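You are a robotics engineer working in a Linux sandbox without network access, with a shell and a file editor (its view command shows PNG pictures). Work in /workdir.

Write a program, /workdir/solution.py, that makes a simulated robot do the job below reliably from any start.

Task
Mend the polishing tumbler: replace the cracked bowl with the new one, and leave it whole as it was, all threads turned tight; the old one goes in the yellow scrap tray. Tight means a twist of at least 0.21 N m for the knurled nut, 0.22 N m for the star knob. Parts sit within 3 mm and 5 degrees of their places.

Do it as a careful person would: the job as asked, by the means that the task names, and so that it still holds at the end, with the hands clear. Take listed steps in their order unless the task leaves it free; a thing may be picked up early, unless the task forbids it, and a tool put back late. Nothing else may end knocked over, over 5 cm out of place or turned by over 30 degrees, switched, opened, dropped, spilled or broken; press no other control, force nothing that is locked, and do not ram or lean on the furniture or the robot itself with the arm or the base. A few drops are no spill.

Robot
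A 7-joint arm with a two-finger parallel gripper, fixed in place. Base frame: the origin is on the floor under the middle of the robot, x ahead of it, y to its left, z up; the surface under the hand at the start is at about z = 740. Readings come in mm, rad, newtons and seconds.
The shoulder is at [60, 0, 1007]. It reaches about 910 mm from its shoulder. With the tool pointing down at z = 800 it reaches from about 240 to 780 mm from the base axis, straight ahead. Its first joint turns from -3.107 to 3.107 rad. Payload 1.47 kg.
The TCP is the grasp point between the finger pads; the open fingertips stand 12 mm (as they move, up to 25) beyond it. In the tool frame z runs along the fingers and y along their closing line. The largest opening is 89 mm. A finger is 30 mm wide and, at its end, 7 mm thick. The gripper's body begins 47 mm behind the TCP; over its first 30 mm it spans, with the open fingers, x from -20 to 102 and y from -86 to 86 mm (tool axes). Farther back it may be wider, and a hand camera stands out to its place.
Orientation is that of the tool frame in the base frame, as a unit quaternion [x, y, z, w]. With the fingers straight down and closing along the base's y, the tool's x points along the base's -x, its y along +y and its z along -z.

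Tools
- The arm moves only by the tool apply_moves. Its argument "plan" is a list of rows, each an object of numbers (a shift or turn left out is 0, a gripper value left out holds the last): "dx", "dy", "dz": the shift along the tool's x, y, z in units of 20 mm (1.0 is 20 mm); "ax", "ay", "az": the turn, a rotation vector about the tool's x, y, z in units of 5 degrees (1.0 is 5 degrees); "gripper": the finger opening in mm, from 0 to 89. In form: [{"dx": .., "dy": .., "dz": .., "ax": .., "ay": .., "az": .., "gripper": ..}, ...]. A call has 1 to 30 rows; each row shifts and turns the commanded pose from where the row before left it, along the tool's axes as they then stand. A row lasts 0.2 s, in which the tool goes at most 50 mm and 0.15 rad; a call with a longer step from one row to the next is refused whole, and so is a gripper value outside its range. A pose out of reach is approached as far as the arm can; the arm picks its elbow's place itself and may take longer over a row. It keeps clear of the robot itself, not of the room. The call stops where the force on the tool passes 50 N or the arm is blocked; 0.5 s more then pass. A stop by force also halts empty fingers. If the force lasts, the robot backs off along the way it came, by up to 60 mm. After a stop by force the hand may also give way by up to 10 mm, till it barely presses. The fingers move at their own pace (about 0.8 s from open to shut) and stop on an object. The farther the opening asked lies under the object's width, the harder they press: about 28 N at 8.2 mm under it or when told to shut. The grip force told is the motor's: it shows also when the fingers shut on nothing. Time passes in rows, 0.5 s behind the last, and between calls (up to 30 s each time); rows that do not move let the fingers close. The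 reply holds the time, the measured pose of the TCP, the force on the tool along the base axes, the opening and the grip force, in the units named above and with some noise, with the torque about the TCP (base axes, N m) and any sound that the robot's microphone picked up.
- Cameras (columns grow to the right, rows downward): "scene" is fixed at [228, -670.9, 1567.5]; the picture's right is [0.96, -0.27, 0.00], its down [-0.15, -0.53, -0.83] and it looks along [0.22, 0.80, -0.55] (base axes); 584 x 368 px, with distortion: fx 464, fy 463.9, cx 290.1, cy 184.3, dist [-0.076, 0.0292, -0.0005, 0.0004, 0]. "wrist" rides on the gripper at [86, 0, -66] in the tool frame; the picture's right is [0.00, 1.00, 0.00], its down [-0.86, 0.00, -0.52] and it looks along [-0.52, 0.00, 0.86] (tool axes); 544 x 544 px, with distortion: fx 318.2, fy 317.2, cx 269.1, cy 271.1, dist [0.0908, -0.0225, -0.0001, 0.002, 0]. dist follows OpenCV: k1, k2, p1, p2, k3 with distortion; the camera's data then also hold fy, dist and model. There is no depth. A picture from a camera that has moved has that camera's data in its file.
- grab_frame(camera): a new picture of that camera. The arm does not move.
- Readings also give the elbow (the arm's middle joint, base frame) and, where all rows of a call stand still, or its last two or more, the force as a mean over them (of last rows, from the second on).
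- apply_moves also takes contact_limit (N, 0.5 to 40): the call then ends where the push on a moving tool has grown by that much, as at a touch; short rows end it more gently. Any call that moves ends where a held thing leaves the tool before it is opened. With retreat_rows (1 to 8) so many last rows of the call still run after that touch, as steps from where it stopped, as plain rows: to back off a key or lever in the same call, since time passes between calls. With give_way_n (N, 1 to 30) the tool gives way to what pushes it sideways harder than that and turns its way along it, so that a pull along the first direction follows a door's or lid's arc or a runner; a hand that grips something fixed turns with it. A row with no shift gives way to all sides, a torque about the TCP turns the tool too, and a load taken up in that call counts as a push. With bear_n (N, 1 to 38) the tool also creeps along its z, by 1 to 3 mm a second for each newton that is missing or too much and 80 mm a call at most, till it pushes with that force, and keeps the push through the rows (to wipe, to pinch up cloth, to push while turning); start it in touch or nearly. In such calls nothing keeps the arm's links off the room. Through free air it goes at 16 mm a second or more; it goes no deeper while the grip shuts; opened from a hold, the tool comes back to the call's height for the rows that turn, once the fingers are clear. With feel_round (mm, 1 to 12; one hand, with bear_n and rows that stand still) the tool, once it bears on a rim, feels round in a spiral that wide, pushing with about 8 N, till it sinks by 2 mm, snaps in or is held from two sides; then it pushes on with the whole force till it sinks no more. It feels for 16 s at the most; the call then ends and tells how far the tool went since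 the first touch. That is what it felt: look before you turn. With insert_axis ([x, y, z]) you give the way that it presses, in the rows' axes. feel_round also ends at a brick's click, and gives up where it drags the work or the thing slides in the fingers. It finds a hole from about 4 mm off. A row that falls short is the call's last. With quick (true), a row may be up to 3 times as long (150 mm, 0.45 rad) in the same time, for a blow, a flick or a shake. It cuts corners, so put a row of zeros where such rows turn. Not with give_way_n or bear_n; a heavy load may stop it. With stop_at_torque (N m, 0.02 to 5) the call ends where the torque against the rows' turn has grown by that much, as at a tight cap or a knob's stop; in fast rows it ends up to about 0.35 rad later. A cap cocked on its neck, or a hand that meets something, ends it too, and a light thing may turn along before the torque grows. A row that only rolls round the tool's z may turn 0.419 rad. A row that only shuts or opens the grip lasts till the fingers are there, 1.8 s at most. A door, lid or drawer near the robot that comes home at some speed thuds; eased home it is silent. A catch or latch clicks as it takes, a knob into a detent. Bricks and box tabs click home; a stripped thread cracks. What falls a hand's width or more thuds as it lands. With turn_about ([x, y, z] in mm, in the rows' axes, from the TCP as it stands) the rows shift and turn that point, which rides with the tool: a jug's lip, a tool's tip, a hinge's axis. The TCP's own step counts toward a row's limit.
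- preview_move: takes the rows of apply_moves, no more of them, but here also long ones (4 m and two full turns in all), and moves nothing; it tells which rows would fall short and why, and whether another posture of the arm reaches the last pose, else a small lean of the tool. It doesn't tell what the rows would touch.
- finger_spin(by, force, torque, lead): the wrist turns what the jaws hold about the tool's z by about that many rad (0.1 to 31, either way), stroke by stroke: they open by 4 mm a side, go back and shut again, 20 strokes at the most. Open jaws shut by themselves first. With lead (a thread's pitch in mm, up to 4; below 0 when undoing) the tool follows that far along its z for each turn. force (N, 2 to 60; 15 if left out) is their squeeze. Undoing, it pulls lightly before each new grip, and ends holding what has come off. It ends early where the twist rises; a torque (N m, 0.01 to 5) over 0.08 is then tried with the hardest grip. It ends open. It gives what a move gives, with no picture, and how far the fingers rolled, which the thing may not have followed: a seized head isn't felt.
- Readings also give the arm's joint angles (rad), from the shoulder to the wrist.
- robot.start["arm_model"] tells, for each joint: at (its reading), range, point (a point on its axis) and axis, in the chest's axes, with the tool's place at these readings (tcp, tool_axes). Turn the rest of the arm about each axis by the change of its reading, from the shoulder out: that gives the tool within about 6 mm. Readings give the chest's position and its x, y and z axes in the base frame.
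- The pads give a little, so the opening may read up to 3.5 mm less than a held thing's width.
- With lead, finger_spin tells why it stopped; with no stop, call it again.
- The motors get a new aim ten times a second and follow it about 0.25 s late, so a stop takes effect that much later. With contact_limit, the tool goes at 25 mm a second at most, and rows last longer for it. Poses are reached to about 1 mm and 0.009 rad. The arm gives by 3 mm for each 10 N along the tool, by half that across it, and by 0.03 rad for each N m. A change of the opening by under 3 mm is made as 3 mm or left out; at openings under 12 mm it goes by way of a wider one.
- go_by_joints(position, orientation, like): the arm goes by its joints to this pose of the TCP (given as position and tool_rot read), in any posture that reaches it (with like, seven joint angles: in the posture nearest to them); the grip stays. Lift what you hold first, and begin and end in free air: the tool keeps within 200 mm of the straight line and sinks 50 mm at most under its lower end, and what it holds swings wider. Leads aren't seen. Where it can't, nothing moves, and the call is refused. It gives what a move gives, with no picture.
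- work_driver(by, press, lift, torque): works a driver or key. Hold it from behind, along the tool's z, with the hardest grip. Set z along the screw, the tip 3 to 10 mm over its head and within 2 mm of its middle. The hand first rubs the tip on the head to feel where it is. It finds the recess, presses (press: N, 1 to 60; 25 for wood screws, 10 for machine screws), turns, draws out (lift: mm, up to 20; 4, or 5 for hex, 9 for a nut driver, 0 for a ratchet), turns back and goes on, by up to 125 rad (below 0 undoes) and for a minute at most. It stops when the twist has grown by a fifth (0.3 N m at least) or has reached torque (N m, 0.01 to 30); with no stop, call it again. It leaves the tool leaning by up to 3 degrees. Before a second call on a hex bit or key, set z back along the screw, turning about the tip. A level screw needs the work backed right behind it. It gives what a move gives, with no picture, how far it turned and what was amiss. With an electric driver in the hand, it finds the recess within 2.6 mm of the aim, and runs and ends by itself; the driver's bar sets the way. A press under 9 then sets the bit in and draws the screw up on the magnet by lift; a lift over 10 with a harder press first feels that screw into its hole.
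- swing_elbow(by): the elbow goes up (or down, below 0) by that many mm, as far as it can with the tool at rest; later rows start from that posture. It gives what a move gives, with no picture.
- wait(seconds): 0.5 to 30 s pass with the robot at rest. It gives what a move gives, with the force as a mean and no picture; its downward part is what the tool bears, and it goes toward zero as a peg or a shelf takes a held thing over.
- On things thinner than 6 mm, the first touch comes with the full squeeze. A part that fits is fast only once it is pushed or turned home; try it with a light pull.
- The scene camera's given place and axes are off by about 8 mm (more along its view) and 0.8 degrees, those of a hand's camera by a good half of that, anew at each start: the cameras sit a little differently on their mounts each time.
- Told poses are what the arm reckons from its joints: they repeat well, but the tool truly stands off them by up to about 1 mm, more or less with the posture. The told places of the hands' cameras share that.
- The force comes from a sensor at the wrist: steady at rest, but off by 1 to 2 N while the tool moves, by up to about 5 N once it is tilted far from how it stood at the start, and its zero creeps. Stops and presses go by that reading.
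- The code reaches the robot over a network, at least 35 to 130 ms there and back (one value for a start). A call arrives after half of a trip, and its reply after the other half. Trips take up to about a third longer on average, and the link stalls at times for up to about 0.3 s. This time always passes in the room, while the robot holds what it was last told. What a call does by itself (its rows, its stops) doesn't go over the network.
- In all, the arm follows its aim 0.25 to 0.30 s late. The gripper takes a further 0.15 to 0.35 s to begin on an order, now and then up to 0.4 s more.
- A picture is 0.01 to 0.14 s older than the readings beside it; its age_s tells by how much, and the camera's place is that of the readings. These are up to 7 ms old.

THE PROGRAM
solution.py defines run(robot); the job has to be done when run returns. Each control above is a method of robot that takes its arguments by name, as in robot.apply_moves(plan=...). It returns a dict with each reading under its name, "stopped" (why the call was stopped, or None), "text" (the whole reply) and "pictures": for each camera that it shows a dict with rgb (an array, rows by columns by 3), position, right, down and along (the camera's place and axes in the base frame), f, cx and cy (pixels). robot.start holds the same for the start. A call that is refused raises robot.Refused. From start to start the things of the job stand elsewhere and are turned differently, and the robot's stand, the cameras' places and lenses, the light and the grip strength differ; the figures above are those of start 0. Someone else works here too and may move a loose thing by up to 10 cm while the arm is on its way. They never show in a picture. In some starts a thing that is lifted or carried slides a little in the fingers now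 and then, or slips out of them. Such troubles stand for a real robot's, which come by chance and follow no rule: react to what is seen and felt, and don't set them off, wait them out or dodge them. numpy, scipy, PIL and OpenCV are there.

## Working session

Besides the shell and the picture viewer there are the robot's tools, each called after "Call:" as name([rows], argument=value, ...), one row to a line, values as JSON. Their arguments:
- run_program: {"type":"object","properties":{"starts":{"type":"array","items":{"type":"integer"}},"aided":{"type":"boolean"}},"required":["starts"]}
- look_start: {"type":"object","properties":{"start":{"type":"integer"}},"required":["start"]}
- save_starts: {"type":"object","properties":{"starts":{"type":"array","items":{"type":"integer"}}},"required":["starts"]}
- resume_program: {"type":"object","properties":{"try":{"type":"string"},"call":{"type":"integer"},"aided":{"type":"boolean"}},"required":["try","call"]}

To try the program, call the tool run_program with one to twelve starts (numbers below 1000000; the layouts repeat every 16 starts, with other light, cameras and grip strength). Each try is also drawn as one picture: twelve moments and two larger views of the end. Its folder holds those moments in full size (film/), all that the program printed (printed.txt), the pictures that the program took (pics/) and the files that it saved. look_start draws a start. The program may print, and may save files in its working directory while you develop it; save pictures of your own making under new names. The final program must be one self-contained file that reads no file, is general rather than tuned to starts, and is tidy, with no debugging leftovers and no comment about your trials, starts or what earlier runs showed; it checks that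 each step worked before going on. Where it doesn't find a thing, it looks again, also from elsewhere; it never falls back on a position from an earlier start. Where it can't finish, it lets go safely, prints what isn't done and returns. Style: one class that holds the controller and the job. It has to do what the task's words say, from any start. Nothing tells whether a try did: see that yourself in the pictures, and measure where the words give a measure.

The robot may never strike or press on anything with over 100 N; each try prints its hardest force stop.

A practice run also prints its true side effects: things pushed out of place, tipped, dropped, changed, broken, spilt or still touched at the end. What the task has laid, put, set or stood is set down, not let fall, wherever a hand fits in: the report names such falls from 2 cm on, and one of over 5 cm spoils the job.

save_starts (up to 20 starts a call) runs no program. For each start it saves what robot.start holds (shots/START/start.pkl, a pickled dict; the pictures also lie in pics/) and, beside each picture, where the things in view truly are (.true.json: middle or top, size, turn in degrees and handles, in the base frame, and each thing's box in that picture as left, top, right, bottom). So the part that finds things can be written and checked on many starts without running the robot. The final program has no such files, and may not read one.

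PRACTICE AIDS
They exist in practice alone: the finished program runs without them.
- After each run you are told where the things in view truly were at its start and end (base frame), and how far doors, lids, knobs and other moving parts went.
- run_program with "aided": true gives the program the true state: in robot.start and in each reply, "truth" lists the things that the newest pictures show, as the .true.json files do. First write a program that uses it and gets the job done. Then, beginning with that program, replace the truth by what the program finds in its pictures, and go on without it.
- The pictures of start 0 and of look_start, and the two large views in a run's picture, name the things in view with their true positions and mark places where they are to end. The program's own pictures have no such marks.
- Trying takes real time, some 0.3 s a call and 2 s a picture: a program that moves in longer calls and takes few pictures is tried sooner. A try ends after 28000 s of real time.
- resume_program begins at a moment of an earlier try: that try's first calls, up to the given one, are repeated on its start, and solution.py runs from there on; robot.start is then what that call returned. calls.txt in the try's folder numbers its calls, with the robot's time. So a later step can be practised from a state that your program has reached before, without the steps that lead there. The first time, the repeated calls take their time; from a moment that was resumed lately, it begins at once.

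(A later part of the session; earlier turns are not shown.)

```bash
cd /workdir/dev; ls; wc -l core.py; sed -n 1,420p core.py
```

```text
__pycache__
axes.py
base.py
berths.py
build.sh
cal.py
carries.py
col.py
core.py
core_pour.py
core_v1.py
core_v2.py
core_v3.py
core_v4.py
core_v5.py
depth.py
depth2.py
geo.py
harness.py
kin.py
lay.py
load.py
maps.py
mont.py
mounts.pkl
offs.py
pic.py
pours.py
replay.py
showmap.py
tr.sh
truth.py
x_a.py
x_chaos.py
x_drop.py
x_flip.py
x_hand.py
x_prev.py
x_rec.py
x_survey.py
x_tight.py
x_trough.py
zoom.py
1311 core.py
"""Replaces the cracked bowl of a polishing tumbler.

Knob, fibre washer, lid, nut, steel washer and cushion come off the stud and are
laid aside, the cracked bowl goes in the scrap tray, the new one goes on, and the
parts go back in reverse order, with nut and knob turned tight.

Lengths are in mm and angles in rad. The hand's attitude is a roll (0: camera on
the side away from the robot) and a tilt about the fingers' closing line.
LookupError means that a part is not where it should be and has to be fetched
anew; RuntimeError means that the job cannot go on.
"""
from contextlib import suppress
from itertools import product
from types import SimpleNamespace

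import cv2
import numpy as np
from scipy import ndimage
from scipy.optimize import least_squares
from scipy.spatial.transform import Rotation

UP = np.array([0.0, 0.0, 1.0])
SHOULDER = np.array([60.0, 0.0, 1007.0])
ARM_SPAN = 643.0            # shoulder to wrist, a little short of full stretch
WRIST_BACK = 247.0          # wrist behind the TCP ...
WRIST_ASIDE = 76.0          # ... and beside the tool's axis
PALM_BACK = 46.0
PAD = 24.0                  # from the TCP to where the fingertips pinch
FINGER_HALF = 15.0
GIVE = 0.3                  # mm of giving way for each newton from the side
PLAIN_POSTURE = (0.1, 0.0, 1.2, 0.0, 1.6, 0.0)   # joints 2 to 7
ROLL_LIMIT = 2.2
PITCH = 1.0
STROKE_RISE = PITCH * ROLL_LIMIT / np.pi
TIGHT = 0.30                # N m

# Heights are those over a bench at BENCH; a touch ties the arm's readings to them.
BENCH = 740.0
TRAY_FLOOR = BENCH + 4
REST_TOP = BENCH + 13
STUD_TOP = BENCH + 206
PLATE_RADIUS = 50.0         # of the plate that the bowl stands on
BOSS = 22.0                 # radius of the lid's handle
CRUISE = STUD_TOP + 50      # TCP height at which small parts clear the tumbler
BOWL_CRUISE = STUD_TOP + 88
HOVER = 80.0                # over a place on the bench; below this the hand feels its way
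RIM_GRIP = 73.0             # a bowl is held by its wall, this far from its axis
TROUGH_GRIP = 48.0          # in a bowl, the fingertips fit up to this far from its axis
TROUGH_RANGE = 730.0        # from the shoulder to the farthest bowl that the hand gets into

# The parts from the top down. seat: foot's height in the tumbler; hold: TCP over the foot;
# width: between the pads; floor: height at which a small part comes to lie on or in it;
# rim, bore: (radius, height) of visible circles; face: ring (radii, height) with the colour
# tint (log red/green, log blue/green, tolerance) and shade (log brightness), against the bench.
PARTS = dict(
    knob=dict(name='star knob', seat=191, height=20, hold=26.5, width=37.5, thread=6.2,
              rim=(17.5, 20), bore=(3.3, 20), face=(5, 13, 20), tint=(0, .03, .08), shade=(-1.7, -.45)),
    fibre=dict(name='fibre washer', seat=185, height=6, hold=25.6, width=27.5,
               rim=(14, 6), bore=(4, 6), face=(6, 12, 6), tint=(.72, -.1, .32), shade=(-1.5, 0)),
    lid=dict(name='lid', seat=149, height=36, hold=38, width=42.5, floor=11,
             rim=(78.05, 9), bore=(3.7, 36), face=(40, 72, 11), tint=(.03, -.07, .1), shade=(-.2, .6)),
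    nut=dict(name='knurled nut', seat=144, height=16, hold=26.5, width=27.2, thread=6.5,
             rim=(13.5, 16), bore=(4.2, 16), face=(6, 11, 16), tint=(.23, -.78, .34), shade=(-1.7, .5)),
    steel=dict(name='steel washer', seat=139, height=5, hold=25.6, width=28.9,
               rim=(14.5, 5), bore=(5.2, 5), face=(7, 13, 5), tint=(0, .04, .08), shade=(-.6, .7)),
    cushion=dict(name='rubber cushion', seat=131, height=8, hold=26.5, width=35.7, shut=30,
                 rim=(18, 8), bore=(4.6, 8), face=(7, 16, 8), tint=(0, .03, .08), shade=(-1.9, -.55)),
    old=dict(name='cracked bowl', seat=85, height=70, hold=76, width=5.1, floor=5, bowl=True,
             rim=(75.5, 70), bore=(4.6, 46), face=(20, 66, 70), tint=(-.13, .1, .13), shade=(-1.4, 0)),
    new=dict(name='new bowl', seat=85, height=70, hold=76, width=5.1, floor=5, bowl=True,
             rim=(75.5, 70), bore=(4.6, 46), face=(20, 66, 70), tint=(-.55, .5, .45), shade=(-1.5, 0)))
TRAY = dict(size=(200, 200), z=BENCH + 22, tint=(.17, -.9, .37), shade=(-1.0, .3))
REST = dict(size=(140, 44), z=BENCH + 6, tint=(.27, -.3, .2), shade=(-1.1, -.1))
REST_SLOTS = (-48, 0, 48)
LID_TILTS = (0.0, 0.09, 0.17, 0.26, 0.35)
PICK_TILTS = np.radians((0, 10, 20, 28, 35, 42))
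TOPPLE_TILTS = np.radians((60, -30))
TOPPLE_ROLLS = (-1.5, -1.2, 0.0, 1.2, 1.5)      # these keep the leaning hand off the wrist's dead point
TROUGH_TILT = 0.3
FELL_SHORT = 'the arm fell short'

CELL = 3.0                  # of the bench's map, which is centred on the shoulder
MAP_HALF = 330
LEVELS = BENCH + np.array([30, 75, 115, 160, 210, 265])


class TumblerMender:
    """Holds the arm's controller, the vision, the map of the bench and the job."""

    def __init__(self, robot):
        self.robot = robot
        self.reading = robot.start
        self.datum = 0.0
        self.idle_force = np.zeros(3)
        self.mount = np.zeros(6)
        self.bench_colour = None
        self.axis = self.tray = self.rest = self.held = None
        self.parts = {key: SimpleNamespace(**{**dict(
            key=key, thread=0, shut=0, bowl=False, big=spec['rim'][0] > 40, on_stud=key != 'new', done=False,
            at=None, offset=None, fallen=False, stranded=False, heading=None, inside=None, turn=0.0,
            decoys=[], tried=[]), **spec}) for key, spec in PARTS.items()}
        for part in self.parts.values():
            part.seat += BENCH
        ticks = np.arange(-MAP_HALF, MAP_HALF + 1) * CELL
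        self.cells = np.stack(np.meshgrid(ticks, ticks, indexing='ij'), -1) + SHOULDER[:2]
        self.votes = np.zeros(self.cells.shape[:2])
        self.bare = self.outside = None
        self.take_aim()

    # ------------------------------------------------------------------ geometry

    @staticmethod
    def bearing(point):
        return np.arctan2(point[..., 1] - SHOULDER[1], point[..., 0] - SHOULDER[0])

    @staticmethod
    def yaw(angle):
        return Rotation.from_rotvec(np.multiply.outer(angle, UP)).as_matrix()

    def attitude(self, point, roll, tilt):
        """The tool's axes, as columns, for one TCP position or many."""
        lean = np.diag([1.0, -1.0, -1.0]) @ Rotation.from_rotvec([0, tilt, 0]).as_matrix()
        return self.yaw(self.bearing(point) - roll) @ lean

    def stance(self):
        """Roll and tilt of the commanded pose."""
        heading = np.arctan2(self.frame[0, 1], -self.frame[1, 1])
        roll = (self.bearing(self.point) - heading + np.pi) % (2 * np.pi) - np.pi
        tilt = np.arcsin(self.frame[2, 0])
        return roll, tilt if abs(tilt) > 0.03 else 0.0

    def tcp_for(self, foot, offset, roll):
        """Where the TCP stands when a part, held with this offset, has its foot there."""
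        point = foot
        for _ in range(5):
            point = foot - self.yaw(self.bearing(point) - roll) @ offset
        return point

    def wrist(self, point, roll, tilt):
        along = self.attitude(point, roll, tilt)[..., 2]
        flange = point - WRIST_BACK * along
        inward = SHOULDER - flange
        inward -= along * np.sum(inward * along, -1, keepdims=True)
        return flange + WRIST_ASIDE * inward / np.linalg.norm(inward, axis=-1, keepdims=True)

    def spare_reach(self, point, roll, tilt):
        return ARM_SPAN - np.linalg.norm(self.wrist(point, roll, tilt) - SHOULDER, axis=-1)

    def within_reach(self, point, roll, tilt):
        """The point, drawn toward the robot as far as it has to be."""
        point = np.array(point, float)
        outward = self.yaw(self.bearing(point))[..., 0]
        for _ in range(6):
            point += outward * np.minimum(0.0, self.spare_reach(point, roll, tilt))[..., None]
        return point

    @staticmethod
    def fingertip(gap):
        """How far the fingertips stand beyond the TCP."""
        return np.sqrt(55 ** 2 - (gap / 2 - 8.9) ** 2) - 30.04

    # ----------------------------------------------------------------------- arm

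    def pose(self):
        return (np.array(self.reading['position']) - self.datum * UP,
                Rotation.from_quat(self.reading['tool_rot']).as_matrix())

    def take_aim(self):
        self.point, self.frame = self.pose()

    def rows(self, point, frame=None):
        """The rows that take the commanded pose straight to the given one."""
        frame = self.frame if frame is None else frame
        shift, turn = point - self.point, Rotation.from_matrix(self.frame.T @ frame).as_rotvec()
        count = int(max(np.linalg.norm(shift) / 42, np.linalg.norm(turn) / 0.14)) + 1
        rows = []
        for share in np.arange(count) / count:
            axes = self.frame @ Rotation.from_rotvec(share * turn).as_matrix()
            step = np.append(axes.T @ shift / 20, np.degrees(turn) / 5) / count
            rows.append(dict(zip(('dx', 'dy', 'dz', 'ax', 'ay', 'az'), step.tolist())))
        self.point, self.frame = point, frame
        return rows

    def rows_to(self, point, roll, tilt, step=40.0):
        start, (roll0, tilt0) = self.point, self.stance()
        point = np.array(point, float)
        swing = abs(self.bearing(point) - roll - self.bearing(start) + roll0) + abs(tilt - tilt0)
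        count = int(max(np.linalg.norm(point - start) / step, swing / 0.12)) + 1
        rows = []
        for share in np.arange(1, count + 1) / count:
            way = (roll0 + share * (roll - roll0), tilt0 + share * (tilt - tilt0))
            via = self.within_reach(start + share * (point - start), *way)
            rows += self.rows(via, self.attitude(via, *way))
        return rows

    def rows_up(self, rise):
        return self.rows(self.point + rise * UP)

    def rows_roll(self, angle, pace=0.4):
        count = max(int(np.ceil(abs(angle) / pace - 1e-6)), 1)
        self.frame = self.frame @ self.yaw(angle)
        return [dict(az=float(np.degrees(angle / count) / 5)) for _ in range(count)]

    def send(self, rows, **limits):
        """Runs the rows; tells why they were stopped, or None."""
        for first in range(0, len(rows), 30):
            self.reading = self.robot.apply_moves(plan=rows[first:first + 30], **limits)
            if self.reading['stopped']:
                break
        stopped = self.reading['stopped']
        if not stopped and np.linalg.norm(self.pose()[0] - self.point) > 12:
            stopped = FELL_SHORT
        if stopped:
            self.take_aim()
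        return stopped

    def move(self, rows):
        """A move that nothing should stop."""
        stopped = self.send(rows)
        self.check_hold()
        if stopped == FELL_SHORT:
            raise LookupError(stopped)
        if stopped:
            raise RuntimeError('a move was stopped: ' + stopped)

    def feel(self, z, force=3.0):
        """Goes straight up or down to a height, gently; tells whether it touched something."""
        line, frame = self.point[:2], self.frame
        stopped = self.send(self.rows_up(z - self.point[2]), contact_limit=force)
        self.check_hold()
        if stopped:
            self.point, self.frame = np.append(line, self.point[2]), frame
        return bool(stopped)

    def grip(self, opening):
        self.send([dict(gripper=float(opening))])

    def anchor(self, point, roll, tilt, like=None):
        """Goes to a pose by the joints, which also ties the commanded pose down exactly."""
        point = np.array(point, float)
        frame = self.attitude(point, roll, tilt)
        self.reading = self.robot.go_by_joints(
            position=list(point + self.datum * UP), like=like or self.reading['joint angles'],
            orientation=list(Rotation.from_matrix(frame).as_quat()))
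        self.point, self.frame = point, frame
        if self.reading['stopped']:
            self.take_aim()
        self.check_hold()
        if self.reading['stopped']:
            raise RuntimeError('a move was stopped: ' + self.reading['stopped'])

    def lookout(self, bearing):
        return np.append(SHOULDER[:2] + 490 * self.yaw(bearing)[:2, 0], BENCH + 490)

    def unwind(self):
        """Where shoulder or wrist has wound up, lifts the hand clear and takes the plain posture again."""
        joints, bearing, (roll, tilt) = self.reading['joint angles'], float(self.bearing(self.point)), self.stance()
        if max(abs(joints[2]), abs(joints[4])) < 1.4:
            return
        high = self.lookout(bearing) - 30 * UP
        self.send(self.rows_to([*self.point[:2], BENCH + 360], roll, tilt) + self.rows_to(high, 0.0, tilt))
        if self.point[2] > BOWL_CRUISE + 50:
            with suppress(self.robot.Refused):
                self.anchor(high, 0.0, tilt, like=[bearing, *PLAIN_POSTURE])

    def settle(self, point, roll, tilt):
        """Goes exactly to a pose in free air, and zeroes the force there."""
        self.move(self.rows_to(point, roll, tilt))
        self.anchor(point, roll, tilt)
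        self.idle_force = np.array(self.reading['ft_force'])

    def force(self):
        return np.array(self.reading['ft_force']) - self.idle_force

    def give_way(self):
        """The level shift that eases the force from the side."""
        return np.clip(GIVE * self.force(), -2, 2) * [1, 1, 0]

    def travel(self, point, roll, tilt=0.0):
        """Up, across above everything on the bench, and down to the point."""
        level = max(BOWL_CRUISE if self.held and self.held.bowl else CRUISE, point[2])
        rows = []
        if self.point[2] < level - 1:
            rows += self.rows_to([*self.point[:2], level], *self.stance()) + [{}]
        if not self.held and not self.stance()[1] and abs(roll - self.stance()[0]) > 1:
            rows += self.rows_roll(roll - self.stance()[0])
        rows += self.rows_to([*point[:2], level], roll, tilt)
        if point[2] < level:
            rows += [{}] + self.rows_to(point, roll, tilt)
        self.move(rows)

    def holds(self, part):
        """Whether the fingers' gap is the part's; a fallen one may be held by its faces, a nut or knob anyhow."""
        gap = self.reading['finger_gap']
        if part.fallen and part.thread:
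            return part.height - 3.0 < gap < part.width + 5.5
        return any(-3.0 < gap - size < 2.5 for size in ((part.width, part.height) if part.fallen else (part.width,)))

    def check_hold(self):
        part = self.held
        if part and ('left the tool' in (self.reading['stopped'] or '') or not self.holds(part)):
            self.held, part.at = None, self.pose()[0] * [1, 1, 0] + BENCH * UP
            raise LookupError(f'the {part.name} slipped from the fingers')

    # -------------------------------------------------------------------- camera

    def look(self):
        picture = self.robot.grab_frame(camera='wrist')['pictures']['wrist']
        left, _, right = np.linalg.svd(np.array([picture[k] for k in ('right', 'down', 'along')]).T)
        rgb = np.asarray(picture['rgb'], np.float32)
        return SimpleNamespace(
            place=np.array(picture['position'], float), axes=left @ right, rgb=rgb,
            log=np.log(cv2.GaussianBlur(rgb, (0, 0), 0.7) + 12),
            lens=np.array([[picture['f'], 0, picture['cx']],
                           [0, picture.get('fy', picture['f']), picture['cy']], [0, 0, 1]]),
            dist=np.array(picture.get('dist', np.zeros(5)), float))

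    def camera(self, view, mount=None):
        """The camera's place and axes, corrected for how it sits on its mount."""
        mount = self.mount if mount is None else mount
        return (view.place + view.axes @ mount[:3],
                view.axes @ Rotation.from_rotvec(mount[3:]).as_matrix())

    def project(self, view, points):
        place, axes = self.camera(view)
        local = (points - place) @ axes
        x, y = (np.clip(local[..., k] / np.maximum(local[..., 2], 1e-3), -1.3, 1.3) for k in (0, 1))
        k1, k2, p1, p2, k3 = view.dist
        rr = x * x + y * y
        gain = 1 + rr * (k1 + rr * (k2 + rr * k3))
        flat = np.stack([x * gain + 2 * p1 * x * y + p2 * (rr + 2 * x * x),
                         y * gain + 2 * p2 * x * y + p1 * (rr + 2 * y * y)], -1)
        return (flat * view.lens.diagonal()[:2] + view.lens[:2, 2]).astype(np.float32)

    def sample(self, view, image, points):
        """The image's values at a 2-D array of points in space; NaN outside the picture."""
        return cv2.remap(image, self.project(view, points), None, cv2.INTER_LINEAR,
                         borderMode=cv2.BORDER_CONSTANT, borderValue=(np.nan,) * 3)

    def plane(self, view, grid, z):
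        """Log colours of the picture on a level grid."""
        return self.sample(view, view.log, np.dstack([grid, np.full(grid.shape[:2], z)]))

    def meet(self, view, rays, z, mount=None):
        place, axes = self.camera(view, mount)
        rays = rays @ axes.T
        return place[:2] + rays[:, :2] * ((z - place[2]) / rays[:, 2:])

    def pixel_size(self, view, point):
        place, axes = self.camera(view)
        return max((point - place) @ axes[:, 2], 50.0) / view.lens[0, 0]

    # -------------------------------------------------------------------- vision

    def tones(self, colours):
        """Shade and the two tints of log colours, against the bench."""
        red, green, blue = np.moveaxis(colours - self.bench_colour, -1, 0)
        return (red + green + blue) / 3, red - green, blue - green

    def matches(self, colours, tint, shade):
        level, red, blue = self.tones(colours)
        return (np.hypot(red - tint[0], blue - tint[1]) < tint[2]) & (shade[0] < level) & (level < shade[1])

    def matches_part(self, colours, part):
        """A part takes on some of the colour of a bowl that it lies in."""
        cast = 0.17 * np.array(part.inside.tint) if part.inside else 0.0
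        return self.matches(colours, np.add(part.tint, cast), part.shade)

    @staticmethod
    def ring_mean(image, inner, outer, weight=None):
        reach = int(outer + 2)
        u, v = np.mgrid[-reach:reach + 1, -reach:reach + 1]
        kernel = np.clip(np.minimum(np.hypot(u, v) - inner, outer - np.hypot(u, v)) + 1, 0, 1)
        kernel = kernel / kernel.sum() * (weight(2 * np.arctan2(v, u)) if weight else 1)
        return cv2.filter2D(image.astype(np.float32), -1, kernel.astype(np.float32),
                            borderType=cv2.BORDER_CONSTANT)

    def ring_score(self, colours, radius):
        """For each cell, how well edges follow a circle of that many cells round it (to 1)."""
        du, dv = (np.nan_to_num(d) for d in np.gradient(colours, axis=(0, 1)))
        uu, uv, vv = (du * du).sum(2), (du * dv).sum(2), (dv * dv).sum(2)
        norm = uu + vv + 0.02 ** 2
        return (self.ring_mean((uu - vv) / norm, radius, radius, np.cos)
                + self.ring_mean(2 * uv / norm, radius, radius, np.sin))

    @staticmethod
    def grid(centre, half, step):
        ticks = np.arange(-int(half / step), int(half / step) + 1) * step
        return np.stack(np.meshgrid(ticks, ticks, indexing='ij'), -1) + centre[:2]

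    def outline(self, view, centre, radius, slack, count=48):
        """Viewing rays through the strongest edge near a level circle, all the way round."""
        step = self.pixel_size(view, centre) / 3
        radii = radius + np.arange(-int(slack / step) - 7, int(slack / step) + 8) * step
        spokes = self.yaw(np.linspace(0, 2 * np.pi, count, endpoint=False))[..., 0]
        colours = self.sample(view, view.rgb, centre + radii[None, :, None] * spokes[:, None])
        edge = np.linalg.norm(ndimage.gaussian_filter1d(colours, 2.0, axis=1, order=1), axis=2)
        seen = np.isfinite(edge).all(1)
        peak = np.nan_to_num(edge[:, 6:-6]).argmax(1) + 6
        before, top, after = (edge[np.arange(count), peak + k] for k in (-1, 0, 1))
        good = seen & (top > before) & (top > after) & (top > 0.5)
        if not good.any():
            return np.zeros((0, 3))
        found = radii[peak] + step / 2 * (before - after) / np.minimum(before - 2 * top + after, -1e-9)
        pixels = self.project(view, (centre + found[:, None] * spokes)[good])
        flat = cv2.undistortPoints(pixels[:, None].astype(float), view.lens, view.dist)[:, 0]
        return np.column_stack([flat, np.ones(len(flat))])

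    def refine(self, view, foot, circles):
        """Fits concentric level circles, each (radius, height), to the edges near them."""
        slack = 2.0 * self.pixel_size(view, foot)
        edges = [(radius, self.meet(view, self.outline(view, foot + rise * UP, radius, slack), foot[2] + rise))
                 for radius, rise in circles]
        if sum(len(points) for _, points in edges) < 10:
            return foot

        def misfit(centre):
            return np.concatenate([np.linalg.norm(points - centre, axis=1) - radius for radius, points in edges])
        return np.append(least_squares(misfit, foot[:2], loss='cauchy', f_scale=slack / 4).x, foot[2])
```

```bash
cd /workdir/dev; sed -n 420,860p core.py
```

```text
    def circle(self, view, centre, radius, reach):
        """The best level circle of that radius near a place, and its score."""
        step = max(0.6 * self.pixel_size(view, centre), radius / 80)
        grid = self.grid(centre, radius + reach + 3 * step, step)
        score = self.ring_score(self.plane(view, grid, centre[2]), radius / step)
        score[np.linalg.norm(grid - centre[:2], axis=2) > reach] = -1
        best = np.unravel_index(score.argmax(), score.shape)
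        return self.refine(view, np.append(grid[best], centre[2]), [(radius, 0)]), score[best]

    def possible(self, view, part, places, centre, reach):
        """Which places are within reach of a centre, in sight, by the bare bench and not another part's."""
        free = np.linalg.norm(places - centre[:2], axis=-1) <= reach
        if self.bare is not None and centre[2] < LEVELS[0]:
            hidden = self.hidden_by(view, self.axis, *((76, BENCH + 158) if self.mounted() else (64, BENCH + 55)))
            free &= self.read((self.distances(self.bare) < 40) & ~hidden & ~self.outside, places)
        for decoy in part.decoys:
            free &= np.linalg.norm(places - decoy[:2], axis=-1) > 15
        for other in self.parts.values():
            if other is not part and not other.on_stud and other.at is not None:
                within = other.big and centre[2] >= other.at[2] + other.floor
                free &= np.linalg.norm(places - other.at[:2], axis=-1) > (BOSS if within else other.rim[0])
        return free

    def spot(self, view, part, foot, reach):
        """Looks for a level part within reach of a place: its foot and a score, or None."""
        step = max(0.7 * self.pixel_size(view, foot), part.rim[0] / 60, reach / 400)
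        grid = self.grid(foot, part.rim[0] + reach + 4 * step, step)
        colours = self.plane(view, grid, foot[2] + part.face[2])
        span = part.face[0] / step, part.face[1] / step
        seen = self.ring_mean(np.isfinite(colours[..., 0]), *span)
        face = self.ring_mean(self.matches_part(colours, part), *span) / np.maximum(seen, 0.5)
        circles = [part.bore] if part.key == 'knob' else [part.rim] if part.big else [part.rim, part.bore]
        if part.bowl:
            circles.append((part.rim[0] - part.width, part.height))
        rings = np.mean([self.ring_score(self.plane(view, grid, foot[2] + rise), radius / step)
                         for radius, rise in circles], 0)
        score = np.where(self.possible(view, part, grid, foot, reach) & (face > 0.5), rings * face, 0)
        best = np.unravel_index(score.argmax(), score.shape)
        if score[best] < (0.2 if part.big else 0.42):
            return None
        return SimpleNamespace(foot=self.refine(view, np.append(grid[best], foot[2]), circles), score=score[best])

    def patch(self, view, part, foot, reach):
        """Looks for a patch of a part's colour and size; a long one is the part on its side, with a heading."""
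        grid = self.grid(foot, reach + 2 * part.rim[0], max(0.7 * self.pixel_size(view, foot), reach / 400))
        colours = self.plane(view, grid, foot[2] + part.height)
        mask = ndimage.binary_closing(self.matches_part(colours, part), iterations=2)
        labels, count = ndimage.label(ndimage.binary_opening(mask, iterations=2))
        finds = []
        for label in range(1, count + 1):
            blob = labels == label
            middle, (spread, ways) = grid[blob].mean(0), np.linalg.eigh(np.cov(grid[blob].T))
            short, long = np.sqrt(14 * spread)
            error = abs(long / (2 * part.rim[0]) - 1)
            if error > 0.25 or short < 0.7 * part.height or not self.possible(view, part, middle, foot, reach):
                continue
            around = ndimage.binary_dilation(blob, iterations=4) & ~ndimage.binary_dilation(blob)
            if np.linalg.norm(np.median(colours[blob], 0) - np.median(colours[around], 0)) > 0.17:
                heading = np.arctan2(ways[1, 0], ways[0, 0]) if short < 0.78 * long else None
                finds.append(SimpleNamespace(foot=np.append(middle, foot[2]), score=0.85 - error, heading=heading))
        return max(finds, key=lambda find: find.score, default=None)

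    def spot_best(self, views, part, foot, reach, any_lie=False):
        """The foot of a part, from the view that shows it best, or None."""
        finders = (self.spot, self.patch) if any_lie and not part.big else (self.spot,)
        finds = list(filter(None, (finder(view, part, foot, reach) for finder, view in product(finders, views))))
        return max(finds, key=lambda find: find.score).foot if finds else None

    def boxes(self, view, kind, grid):
        """Rectangles of a colour on a grid, each with how far its size is from the right one."""
        step = grid[1, 0, 0] - grid[0, 0, 0]
        mask = self.matches(self.plane(view, grid, kind['z']), kind['tint'], kind['shade'])
        passes = int(round(6 / step))
        labels, count = ndimage.label(ndimage.binary_opening(
            ndimage.binary_closing(mask, iterations=passes), iterations=passes))
        for label in range(1, count + 1):
            corners = cv2.boxPoints(cv2.minAreaRect(grid[labels == label].astype(np.float32))).astype(float)
            short, long = sorted((corners[1] - corners[0], corners[2] - corners[1]), key=np.linalg.norm)
            error = np.abs(np.linalg.norm([long, short], axis=1) + step - kind['size']).sum()
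            if error < 25:
                yield SimpleNamespace(centre=corners.mean(0), along=long / np.linalg.norm(long),
                                      size=kind['size'], error=error)

    def find_box(self, views, kind):
        """The tray or the rest, as the view from most nearly above shows it, or None."""
        finds = [(box.error + 0.1 * np.linalg.norm(box.centre - view.place[:2]), box, view)
                 for view in views for box in self.boxes(view, kind, self.cells)]
        if not finds:
            return None
        _, box, view = min(finds, key=lambda find: find[0])
        return next(self.boxes(view, kind, self.grid(box.centre, 160, 1.0)), box)

    # ----------------------------------------------------------------------- map

    def disc(self, centre, radius):
        return np.linalg.norm(self.cells - centre[:2], axis=2) < radius

    def box(self, box, margin=0.0):
        local = (self.cells - box.centre) @ np.array([box.along, [-box.along[1], box.along[0]]]).T
        return (np.abs(local) < np.array(box.size) / 2 + margin).all(2)

    def hidden_by(self, view, centre, radius, top):
        """The bench cells that an upright cylinder hides from a view."""
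        place = self.camera(view)[0]
        sight = (place[:2] - self.cells) * (top - BENCH) / (place[2] - BENCH)
        share = np.clip(np.sum((centre[:2] - self.cells) * sight, 2) / (np.sum(sight * sight, 2) + 1e-9), 0, 1)
        return np.linalg.norm(self.cells + share[..., None] * sight - centre[:2], axis=2) < radius

    def map_bench(self, views):
        """Marks where the bench is bare (or bears a known thing), and the air in front of it."""
        standing = [(self.axis, 78, STUD_TOP - 45), (self.axis, BOSS, STUD_TOP + 5)] + [
            (part.at, part.rim[0], part.at[2] + part.height)
            for part in self.parts.values() if not part.on_stud and not part.fallen]
        known = np.any([self.disc(centre, radius + 10) for centre, radius, _ in standing]
                       + [self.box(box, 10) for box in (self.tray, self.rest) if box], 0)
        beside = (self.distances(known) < 20) & ~known
        votes = np.zeros(known.shape)
        for view in views:
            colours = self.plane(view, self.cells, BENCH)
            pixels = self.project(view, np.dstack([self.cells, np.full(known.shape, BENCH)])) / len(view.rgb)
            past_fingers = pixels[..., 1] < np.where(np.abs(pixels[..., 0] - 0.5) < 0.16, 0.85, 0.57)
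            seen = ndimage.binary_erosion(np.isfinite(colours[..., 0]), iterations=6) & past_fingers & ~known
            for centre, radius, top in standing:
                seen &= ~self.hidden_by(view, centre, radius + 8, top)
            level, red, blue = self.tones(ndimage.gaussian_filter(colours, (0.7, 0.7, 0)))
            even = (np.hypot(*np.gradient(level)) < 0.03) & (-0.5 < level) & (level < 0.3)
            plain = seen & (np.hypot(red, blue) < 0.06) & (even | beside & (-0.6 < level) & (level < 0))
            labels = ndimage.label(ndimage.binary_opening(plain))[0]
            touching = np.bincount(labels[beside], minlength=labels.max() + 1) > 15
            votes += np.where(touching[labels] & (labels > 0), 1, -1) * seen
        self.votes = np.where(self.votes == 0, votes, self.votes)
        bare = ndimage.binary_closing((self.votes > 0) | known, iterations=2)
        self.bare = bare if self.bare is None else self.bare | bare
        sector = np.round(np.degrees(self.bearing(self.cells)) * 2).astype(int) + 360
        distance = np.linalg.norm(self.cells - SHOULDER[:2], axis=2)
        nearest = np.full(721, np.inf)
        np.minimum.at(nearest, sector[self.bare], distance[self.bare])
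        self.outside = ~self.bare & (distance < ndimage.maximum_filter1d(nearest, 3)[sector])

    def heights(self, but, floor):
        """Heights of all that rises over a floor, but for one part; strange things count as slopes.

        Where a part is to be laid, the places kept for lid and bowls count as taken, and the tumbler as whole.
        """
        strange = ~self.bare & ~self.outside
        top = np.where(strange, LEVELS[0] + 1.8 * CELL * ndimage.distance_transform_edt(strange), BENCH)
        tray = self.box(self.tray) & ~(self.box(self.tray, -9) & (TRAY_FLOOR <= floor < REST_TOP))
        laying = self.held or but.on_stud
        radii = (76, 70, PLATE_RADIUS + 2, 81 if laying or self.mounted() else 0,
                 BOSS if self.parts['lid'].on_stud else 10)
        things = [(tray, LEVELS[0])] + [(self.disc(self.axis, radius), level) for radius, level in zip(radii, LEVELS)]
        if self.rest and floor < REST_TOP:
            things.append((self.box(self.rest), LEVELS[0]))
        for part in self.parts.values():
            entered = part is but.inside and not laying
            if part is not but and not entered and part.at is not None and (part.big and laying or not part.on_stud):
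                radius = BOSS if part.key == 'lid' and floor > TRAY_FLOOR else part.rim[0] + 1
                things.append((self.disc(part.at, radius), LEVELS[1 if part.bowl else 0]))
        for mask, level in things:
            top[mask] = np.maximum(top[mask], level)
        return np.where(top > floor, top, BENCH)

    def distances(self, mask):
        return CELL * cv2.distanceTransform((~mask).astype(np.uint8), cv2.DIST_L2, cv2.DIST_MASK_PRECISE)

    def clearances(self, but, floor):
        """For each level, the distance from what rises to it (below 0 inside it)."""
        top = self.heights(but, floor)
        return [self.distances(top >= level) - self.distances(top < level) for level in LEVELS]

    def read(self, field, points):
        index = np.clip(np.rint((points[..., :2] - SHOULDER[:2]) / CELL).astype(int) + MAP_HALF, 0, 2 * MAP_HALF)
        return field[index[..., 0], index[..., 1]]

    def hand_room(self, fields, point, roll, tilt, opening):
        """Least distance of hand, camera and forearm from things, for each TCP position."""
        half = opening / 2
        shape = np.array([(x, side * y, z) for side in (-1, 1) for x, y, z in (
            (-15, half + 7, 24), (15, half + 7, 24), (0, half + 7, 24), (-15, half, 24), (15, half, 24),
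            (-18, half + 28, -12), (18, half + 28, -12), (-25, half + 45, -47), (25, half + 45, -47),
            (0, half + 52, -47), (60, 30, -47), (105, 25, -47), (-40, 45, -80), (-58, 20, -75), (-58, 20, -130))])
        hand = point[:, None] + shape @ self.attitude(point, roll, tilt).transpose(0, 2, 1)
        wrist = self.wrist(point, roll, tilt)
        flange = point - WRIST_BACK * self.attitude(point, roll, tilt)[..., 2]
        arm = np.stack([(point + flange) / 2, flange, wrist]
                       + [wrist + share * (SHOULDER + 150 * UP - wrist) for share in (0.1, 0.2)], 1)

        def room(points):
            beside = np.array([self.read(field, points) for field in fields])
            above = points[..., 2] - LEVELS[:, None, None]
            apart = np.hypot(np.maximum(beside, 0), np.maximum(above, 0))
            return np.where(apart > 0, apart, np.maximum(beside, above)).min((0, 2))
        from_base = np.linalg.norm(flange[:, :2] - SHOULDER[:2], axis=1) - 230
        return np.min([room(hand), room(arm) - 50, from_base], 0)

    def choose(self, part, feet, grasps, rolls=np.linspace(-2.1, 2.1, 29), merit=0.0, sweep=(), least=1.0):
        """The place, among some, and the hand's stance that leave the most room for a part there."""
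        feet, best, rise = np.atleast_2d(feet), None, 170 if part.key == 'lid' else 20
        fields = self.clearances(part, feet[0, 2])
        for (offset, tilt), roll in product(grasps, rolls):
            point = self.tcp_for(feet, offset, roll)
            stances = [(point, lean) for lean in (tilt, *sweep)]
            if tilt and part is self.held and not part.big:
                stances.append((feet + part.hold * UP, 0.0))
            reach = np.min([self.spare_reach(at + up * UP, roll, lean) for at, lean in stances for up in (0, rise)], 0)
            room = np.min([self.hand_room(fields, at, roll, lean, self.opening(part)) for at, lean in stances], 0)
            score = np.where((reach > 0) & (room > least), merit + np.minimum(room, 20) + 2 * np.minimum(room, 9)
                             + 0.3 * np.minimum(reach, 10) - 45 * tilt - abs(roll), -np.inf)
            k = score.argmax()
            if np.isfinite(score[k]) and (best is None or score[k] > best.score):
                best = SimpleNamespace(score=score[k], foot=feet[k].copy(), point=point[k], room=room[k],
                                       roll=roll, tilt=tilt, offset=offset)
        return best

    def choose_berth(self, part, grasps, sweep=()):
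        """Where to lay a part aside: a washer on the rest if it can be, else far from the bench's edge."""
        if self.rest and part.height < 10 and not part.fallen:
            taken = self.heights(part, REST_TOP) > BENCH
            feet = np.array([[*(self.rest.centre + slot * self.rest.along), REST_TOP] for slot in REST_SLOTS])
            feet = feet[self.read(self.distances(taken), feet) > part.rim[0] + 6]
            berth = len(feet) and self.choose(part, feet, grasps)
            if berth:
                return berth
        taken, inland = self.heights(part, BENCH) > BENCH, self.distances(self.outside)
        room = np.minimum(self.distances(taken) - part.rim[0], inland - min(part.rim[0] + 15, 45))
        away = np.linalg.norm(self.cells - self.axis, axis=2)
        merit = 1.5 * np.minimum(room, 22) + 0.2 * np.minimum(inland, 90 if part.big else 170) - 0.06 * away
        distance = np.linalg.norm(self.cells - SHOULDER[:2], axis=2)
        merit -= 60 * (distance > TROUGH_RANGE) * part.bowl
        usable = (room > 3) & (distance < 790)
        sparse = np.s_[::2, ::2] if part.big else np.s_[::4, ::4]
        places, merit = self.cells[sparse][usable[sparse]], merit[sparse][usable[sparse]]
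        feet = np.column_stack([places, np.full(len(places), BENCH)])
        rolls = TOPPLE_ROLLS if len(sweep) else np.linspace(-2.1, 2.1, 15)
        berth = len(feet) and self.choose(part, feet, grasps, rolls, merit, sweep)
        if not berth:
            raise RuntimeError(f'there is no room for the {part.name}')
        return berth

    # -------------------------------------------------------------------- survey

    def overview(self, bearings):
        views = []
        if not self.held:
            self.grip(89)
        for angle in np.radians(bearings):
            self.travel(self.lookout(angle), 0.0, 0.45)
            views.append(self.look())
        return views

    def look_round(self, place):
        return self.overview(np.degrees(self.bearing(place)) + np.array([22, 0, -22]))

    def look_down(self, place):
        """The view from straight above a place, with the hand empty."""
        point = np.append(place[:2] - 63 * self.yaw(self.bearing(place))[:2, 0], CRUISE + 20)
        self.travel(self.within_reach(point, 0.0, 0.3), 0.0, 0.3)
        self.grip(89)
        return self.look()

    def survey(self):
        """Finds tumbler, tray, rest and new bowl, calibrates the camera and maps the bench."""
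        lid, new = self.parts['lid'], self.parts['new']
        self.send(self.rows_up(np.clip(BENCH + 400 - self.point[2], 0, 150)), contact_limit=15)
        self.anchor(self.lookout(np.radians(64)), 0.0, 0.45, like=[1.0, *PLAIN_POSTURE])
        views = []
        for bearings in ((64, 38, 12), (-15, -45), (50, 85)):
            views += self.overview(bearings)
            upper = np.concatenate([view.log[:len(view.log) // 2:4, ::4].reshape(-1, 3) for view in views])
            grey = upper[np.ptp(upper, axis=1) < 0.2]
            self.bench_colour = np.median(grey[grey.mean(1) > np.percentile(grey.mean(1), 50)], axis=0)
            self.tray = self.find_box(views, TRAY)
            if not self.tray:
                continue
            border = self.box(self.tray, 45) & ~self.box(self.tray, 25)
            near = np.concatenate([self.plane(view, self.cells, BENCH)[border] for view in views])
            shade = near.mean(1)
            self.bench_colour = np.median(near[np.abs(shade - np.nanpercentile(shade, 75)) < 0.3], axis=0)
            tumbler = self.spot_best(views, lid, np.append(self.tray.centre, lid.seat), 500)
            new.at = self.spot_best(views, new, np.append(self.tray.centre, BENCH), 700)
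            if tumbler is not None and new.at is not None:
                break
        else:
            raise RuntimeError('the tumbler, the new bowl and the tray were not all found')
        self.axis = tumbler[:2]
        self.calibrate()
        self.tray, self.rest = self.find_box(views, TRAY) or self.tray, self.find_box(views, REST)
        closer = self.spot_best(views, new, new.at, 40)
        new.at = new.at if closer is None else closer
        self.map_bench(views)

    def calibrate(self):
        """Fits the camera's mount and the stud's axis to the lid's rim, seen from all round."""
        lid, knob = self.parts['lid'], self.parts['knob']
        radius, height = lid.rim[0], lid.seat + lid.rim[1]
        views, rims = [], []
        for inward, rise, roll in ((70, 60, 0), (0, 9, -2.2), (0, 9, -0.75), (0, 9, 0.75), (40, -5, 1.5), (0, 9, 2.2)):
            place = self.axis - inward * self.yaw(self.bearing(self.axis))[:2, 0]
            self.travel(np.append(place, CRUISE + rise), roll)
            view = self.look()
            centre, score = max((self.circle(view, np.append(self.axis, height + error), radius, 35)
                                 for error in range(-16, 17, 4)), key=lambda found: found[1])
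            if score > 0.45:
                views.append(view)
                rims.append(self.outline(view, centre, radius, 2.5, 90))
        if len(views) < 5:
            raise LookupError('the tumbler is not where it was')

        def misfit(x):
            mount = np.append(x[:3], x[3:6] / 100)
            return np.concatenate([x[:6] * np.repeat([0.01, 0.05], 3)] + [
                np.linalg.norm(self.meet(view, rays, height, mount) - x[6:], axis=1) - radius
                for view, rays in zip(views, rims)])
        fit = least_squares(misfit, np.append(np.zeros(6), self.axis), loss='soft_l1', f_scale=0.5)
        fit = least_squares(misfit, fit.x, loss='cauchy', f_scale=0.2)
        if np.median(np.abs(fit.fun)) > 0.4:
            raise LookupError('the views of the tumbler disagree')
        self.mount, self.axis = np.append(fit.x[:3], fit.x[3:6] / 100), fit.x[6:]
        error = self.touch_top(knob, np.append(self.axis, knob.seat))
        self.datum += error
        self.point = self.point - error * UP

    def touch_top(self, part, foot):
        """Feels how far the top of a small part, beside its collar, stands over its proper height."""
        top = foot[2] + part.height + self.fingertip(21)
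        clear = top + max(20, 2 * part.rim[0] + 6 - part.height)
        self.move(self.rows_to([*foot[:2], clear], self.stance()[0], 0.0) + [dict(gripper=21.0)])
        touched = self.feel(top - 12)
        error = self.point[2] - top + 0.3
        self.move(self.rows_up(clear + 5 - self.point[2]))
        if not touched:
            raise LookupError(f'the {part.name} was not felt')
        return error

    # ------------------------------------------------------------------ handling

    @staticmethod
    def opening(part):
        return part.width + (27 if part.bowl else 18 if part.key == 'lid' else 7 if part.inside else 12)

    @staticmethod
    def grasps(part, tilts):
        """The ways to hold a part: its foot from the TCP, along the hand's level axes, and the tilt.

        A leaning finger keeps its lower corner off the floor, and takes a low part near that corner.
        """
        ways = []
        for tilt, aside in product(tilts, (RIM_GRIP, -RIM_GRIP) if part.bowl else (0.0,)):
            dip = 0.0 if part.on_stud and not part.big else FINGER_HALF * np.sin(tilt)
            back = 12 * np.sin(tilt) if part.bowl else max(dip - part.height / 4, 0) / max(np.tan(tilt), 0.01)
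            drop = PAD * (1 - np.cos(tilt)) - dip - part.hold
            ways.append((np.array([PAD * np.sin(tilt) - back, aside, drop]), tilt))
        return ways

    def present_grasp(self):
        return [(self.held.offset, self.stance()[1])]

    def mounted(self):
        """The parts on the stud, from the top down."""
        return [part for part in self.parts.values() if part.on_stud]

    @staticmethod
    def stud_roll(part, offset, tilt):
        """The roll for a part without a thread over the stud; a bowl's is such that the hand is on the near side."""
        return np.sign(offset[1]) * (np.pi / 2 if tilt < 0.2 else 0.9) if part.bowl else 0.0

    def hand_to_bench(self):
        """The measured TCP and the hand's level axes."""
        point, frame = self.pose()
        return point, self.yaw(np.arctan2(frame[0, 1], -frame[1, 1]))

    def follow_stud(self, view):
        """Keeps the axis up to date from the stud's tip."""
        tip, score = self.circle(view, np.append(self.axis, STUD_TOP), 2.0, 2.5)
        if score > 0.5 and not self.parts['knob'].on_stud:
            self.axis = tip[:2]

    def find_tumbler(self, view):
        """Checks by the rim of lid, bowl or plate that the tumbler stands where it did."""
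        top = next((part for part in self.mounted() if part.big), None)
        if top:
            foot = self.spot_best([view], top, np.append(self.axis, top.seat), 120)
        else:
            foot, score = self.circle(view, np.append(self.axis, self.parts['new'].seat), PLATE_RADIUS, 120)
            foot = foot if score > 0.45 else None
        if foot is None:
            return False
        if np.linalg.norm(foot[:2] - self.axis) < 3:
            return True
        self.axis = foot[:2]
        return False

    def bowl_was_moved(self, view):
        """Keeps the place of the waiting new bowl up to date, and tells whether it has changed."""
        new = self.parts['new']
        found = None if new.on_stud or new is self.held else self.spot(view, new, new.at, 130)
        moved = found is not None and np.linalg.norm(found.foot - new.at) > 10
        if moved:
            new.at = found.foot
        return moved

    def over_stud(self, roll, z=CRUISE):
        """Brings the hand over the stud, and gives the view from there."""
        for attempt in range(4):
            self.travel(np.append(self.axis, z if attempt != 1 else z + 80), roll)
            view = self.look()
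            if self.find_tumbler(view) and attempt != 1:
                self.follow_stud(view)
                return view
        raise RuntimeError('the tumbler was lost from sight')

    def carry(self, point, roll, tilt):
        """Takes the held part to a point; a small one goes no higher than it takes to clear things."""
        if self.held.big or tilt > 0.4:
            self.travel(point, roll, tilt)
            return
        start, goal = np.array([*self.point[:2], *self.stance()]), np.array([*point[:2], roll, tilt])
        way = np.linspace(start, goal, int(max(np.hypot(*(goal - start)[:2]) / 22, abs(goal - start)[2] / 0.22)) + 2)
        fields, levels = self.clearances(self.held, BENCH), np.arange(CRUISE, BENCH + HOVER + 25, -5)
        lowest = []
        for x, y, *stance in way:
            column = self.within_reach([(x, y, z) for z in levels], *stance)
            room = self.hand_room(fields, column, *stance, self.held.width)
            lowest.append(levels[max(np.cumprod(room > 18).sum() - 1, 0)])
        lowest = ndimage.maximum_filter1d(lowest, 3)
        lowest = np.minimum(np.maximum.accumulate(lowest), np.maximum.accumulate(lowest[::-1])[::-1])
        rows = []
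        for (x, y, *stance), z in zip(way, lowest):
            rows += self.rows_to([x, y, z], *stance)
        self.move(rows + self.rows_to(point, roll, tilt))

    def close_on(self, part, offset):
        self.grip(part.shut)
        if part.shut and part.fallen and not self.holds(part):
            self.grip(0)
        if not self.holds(part):
            self.grip(self.opening(part))
            raise LookupError(f'the {part.name} was missed')
        self.held, part.offset = part, offset
```

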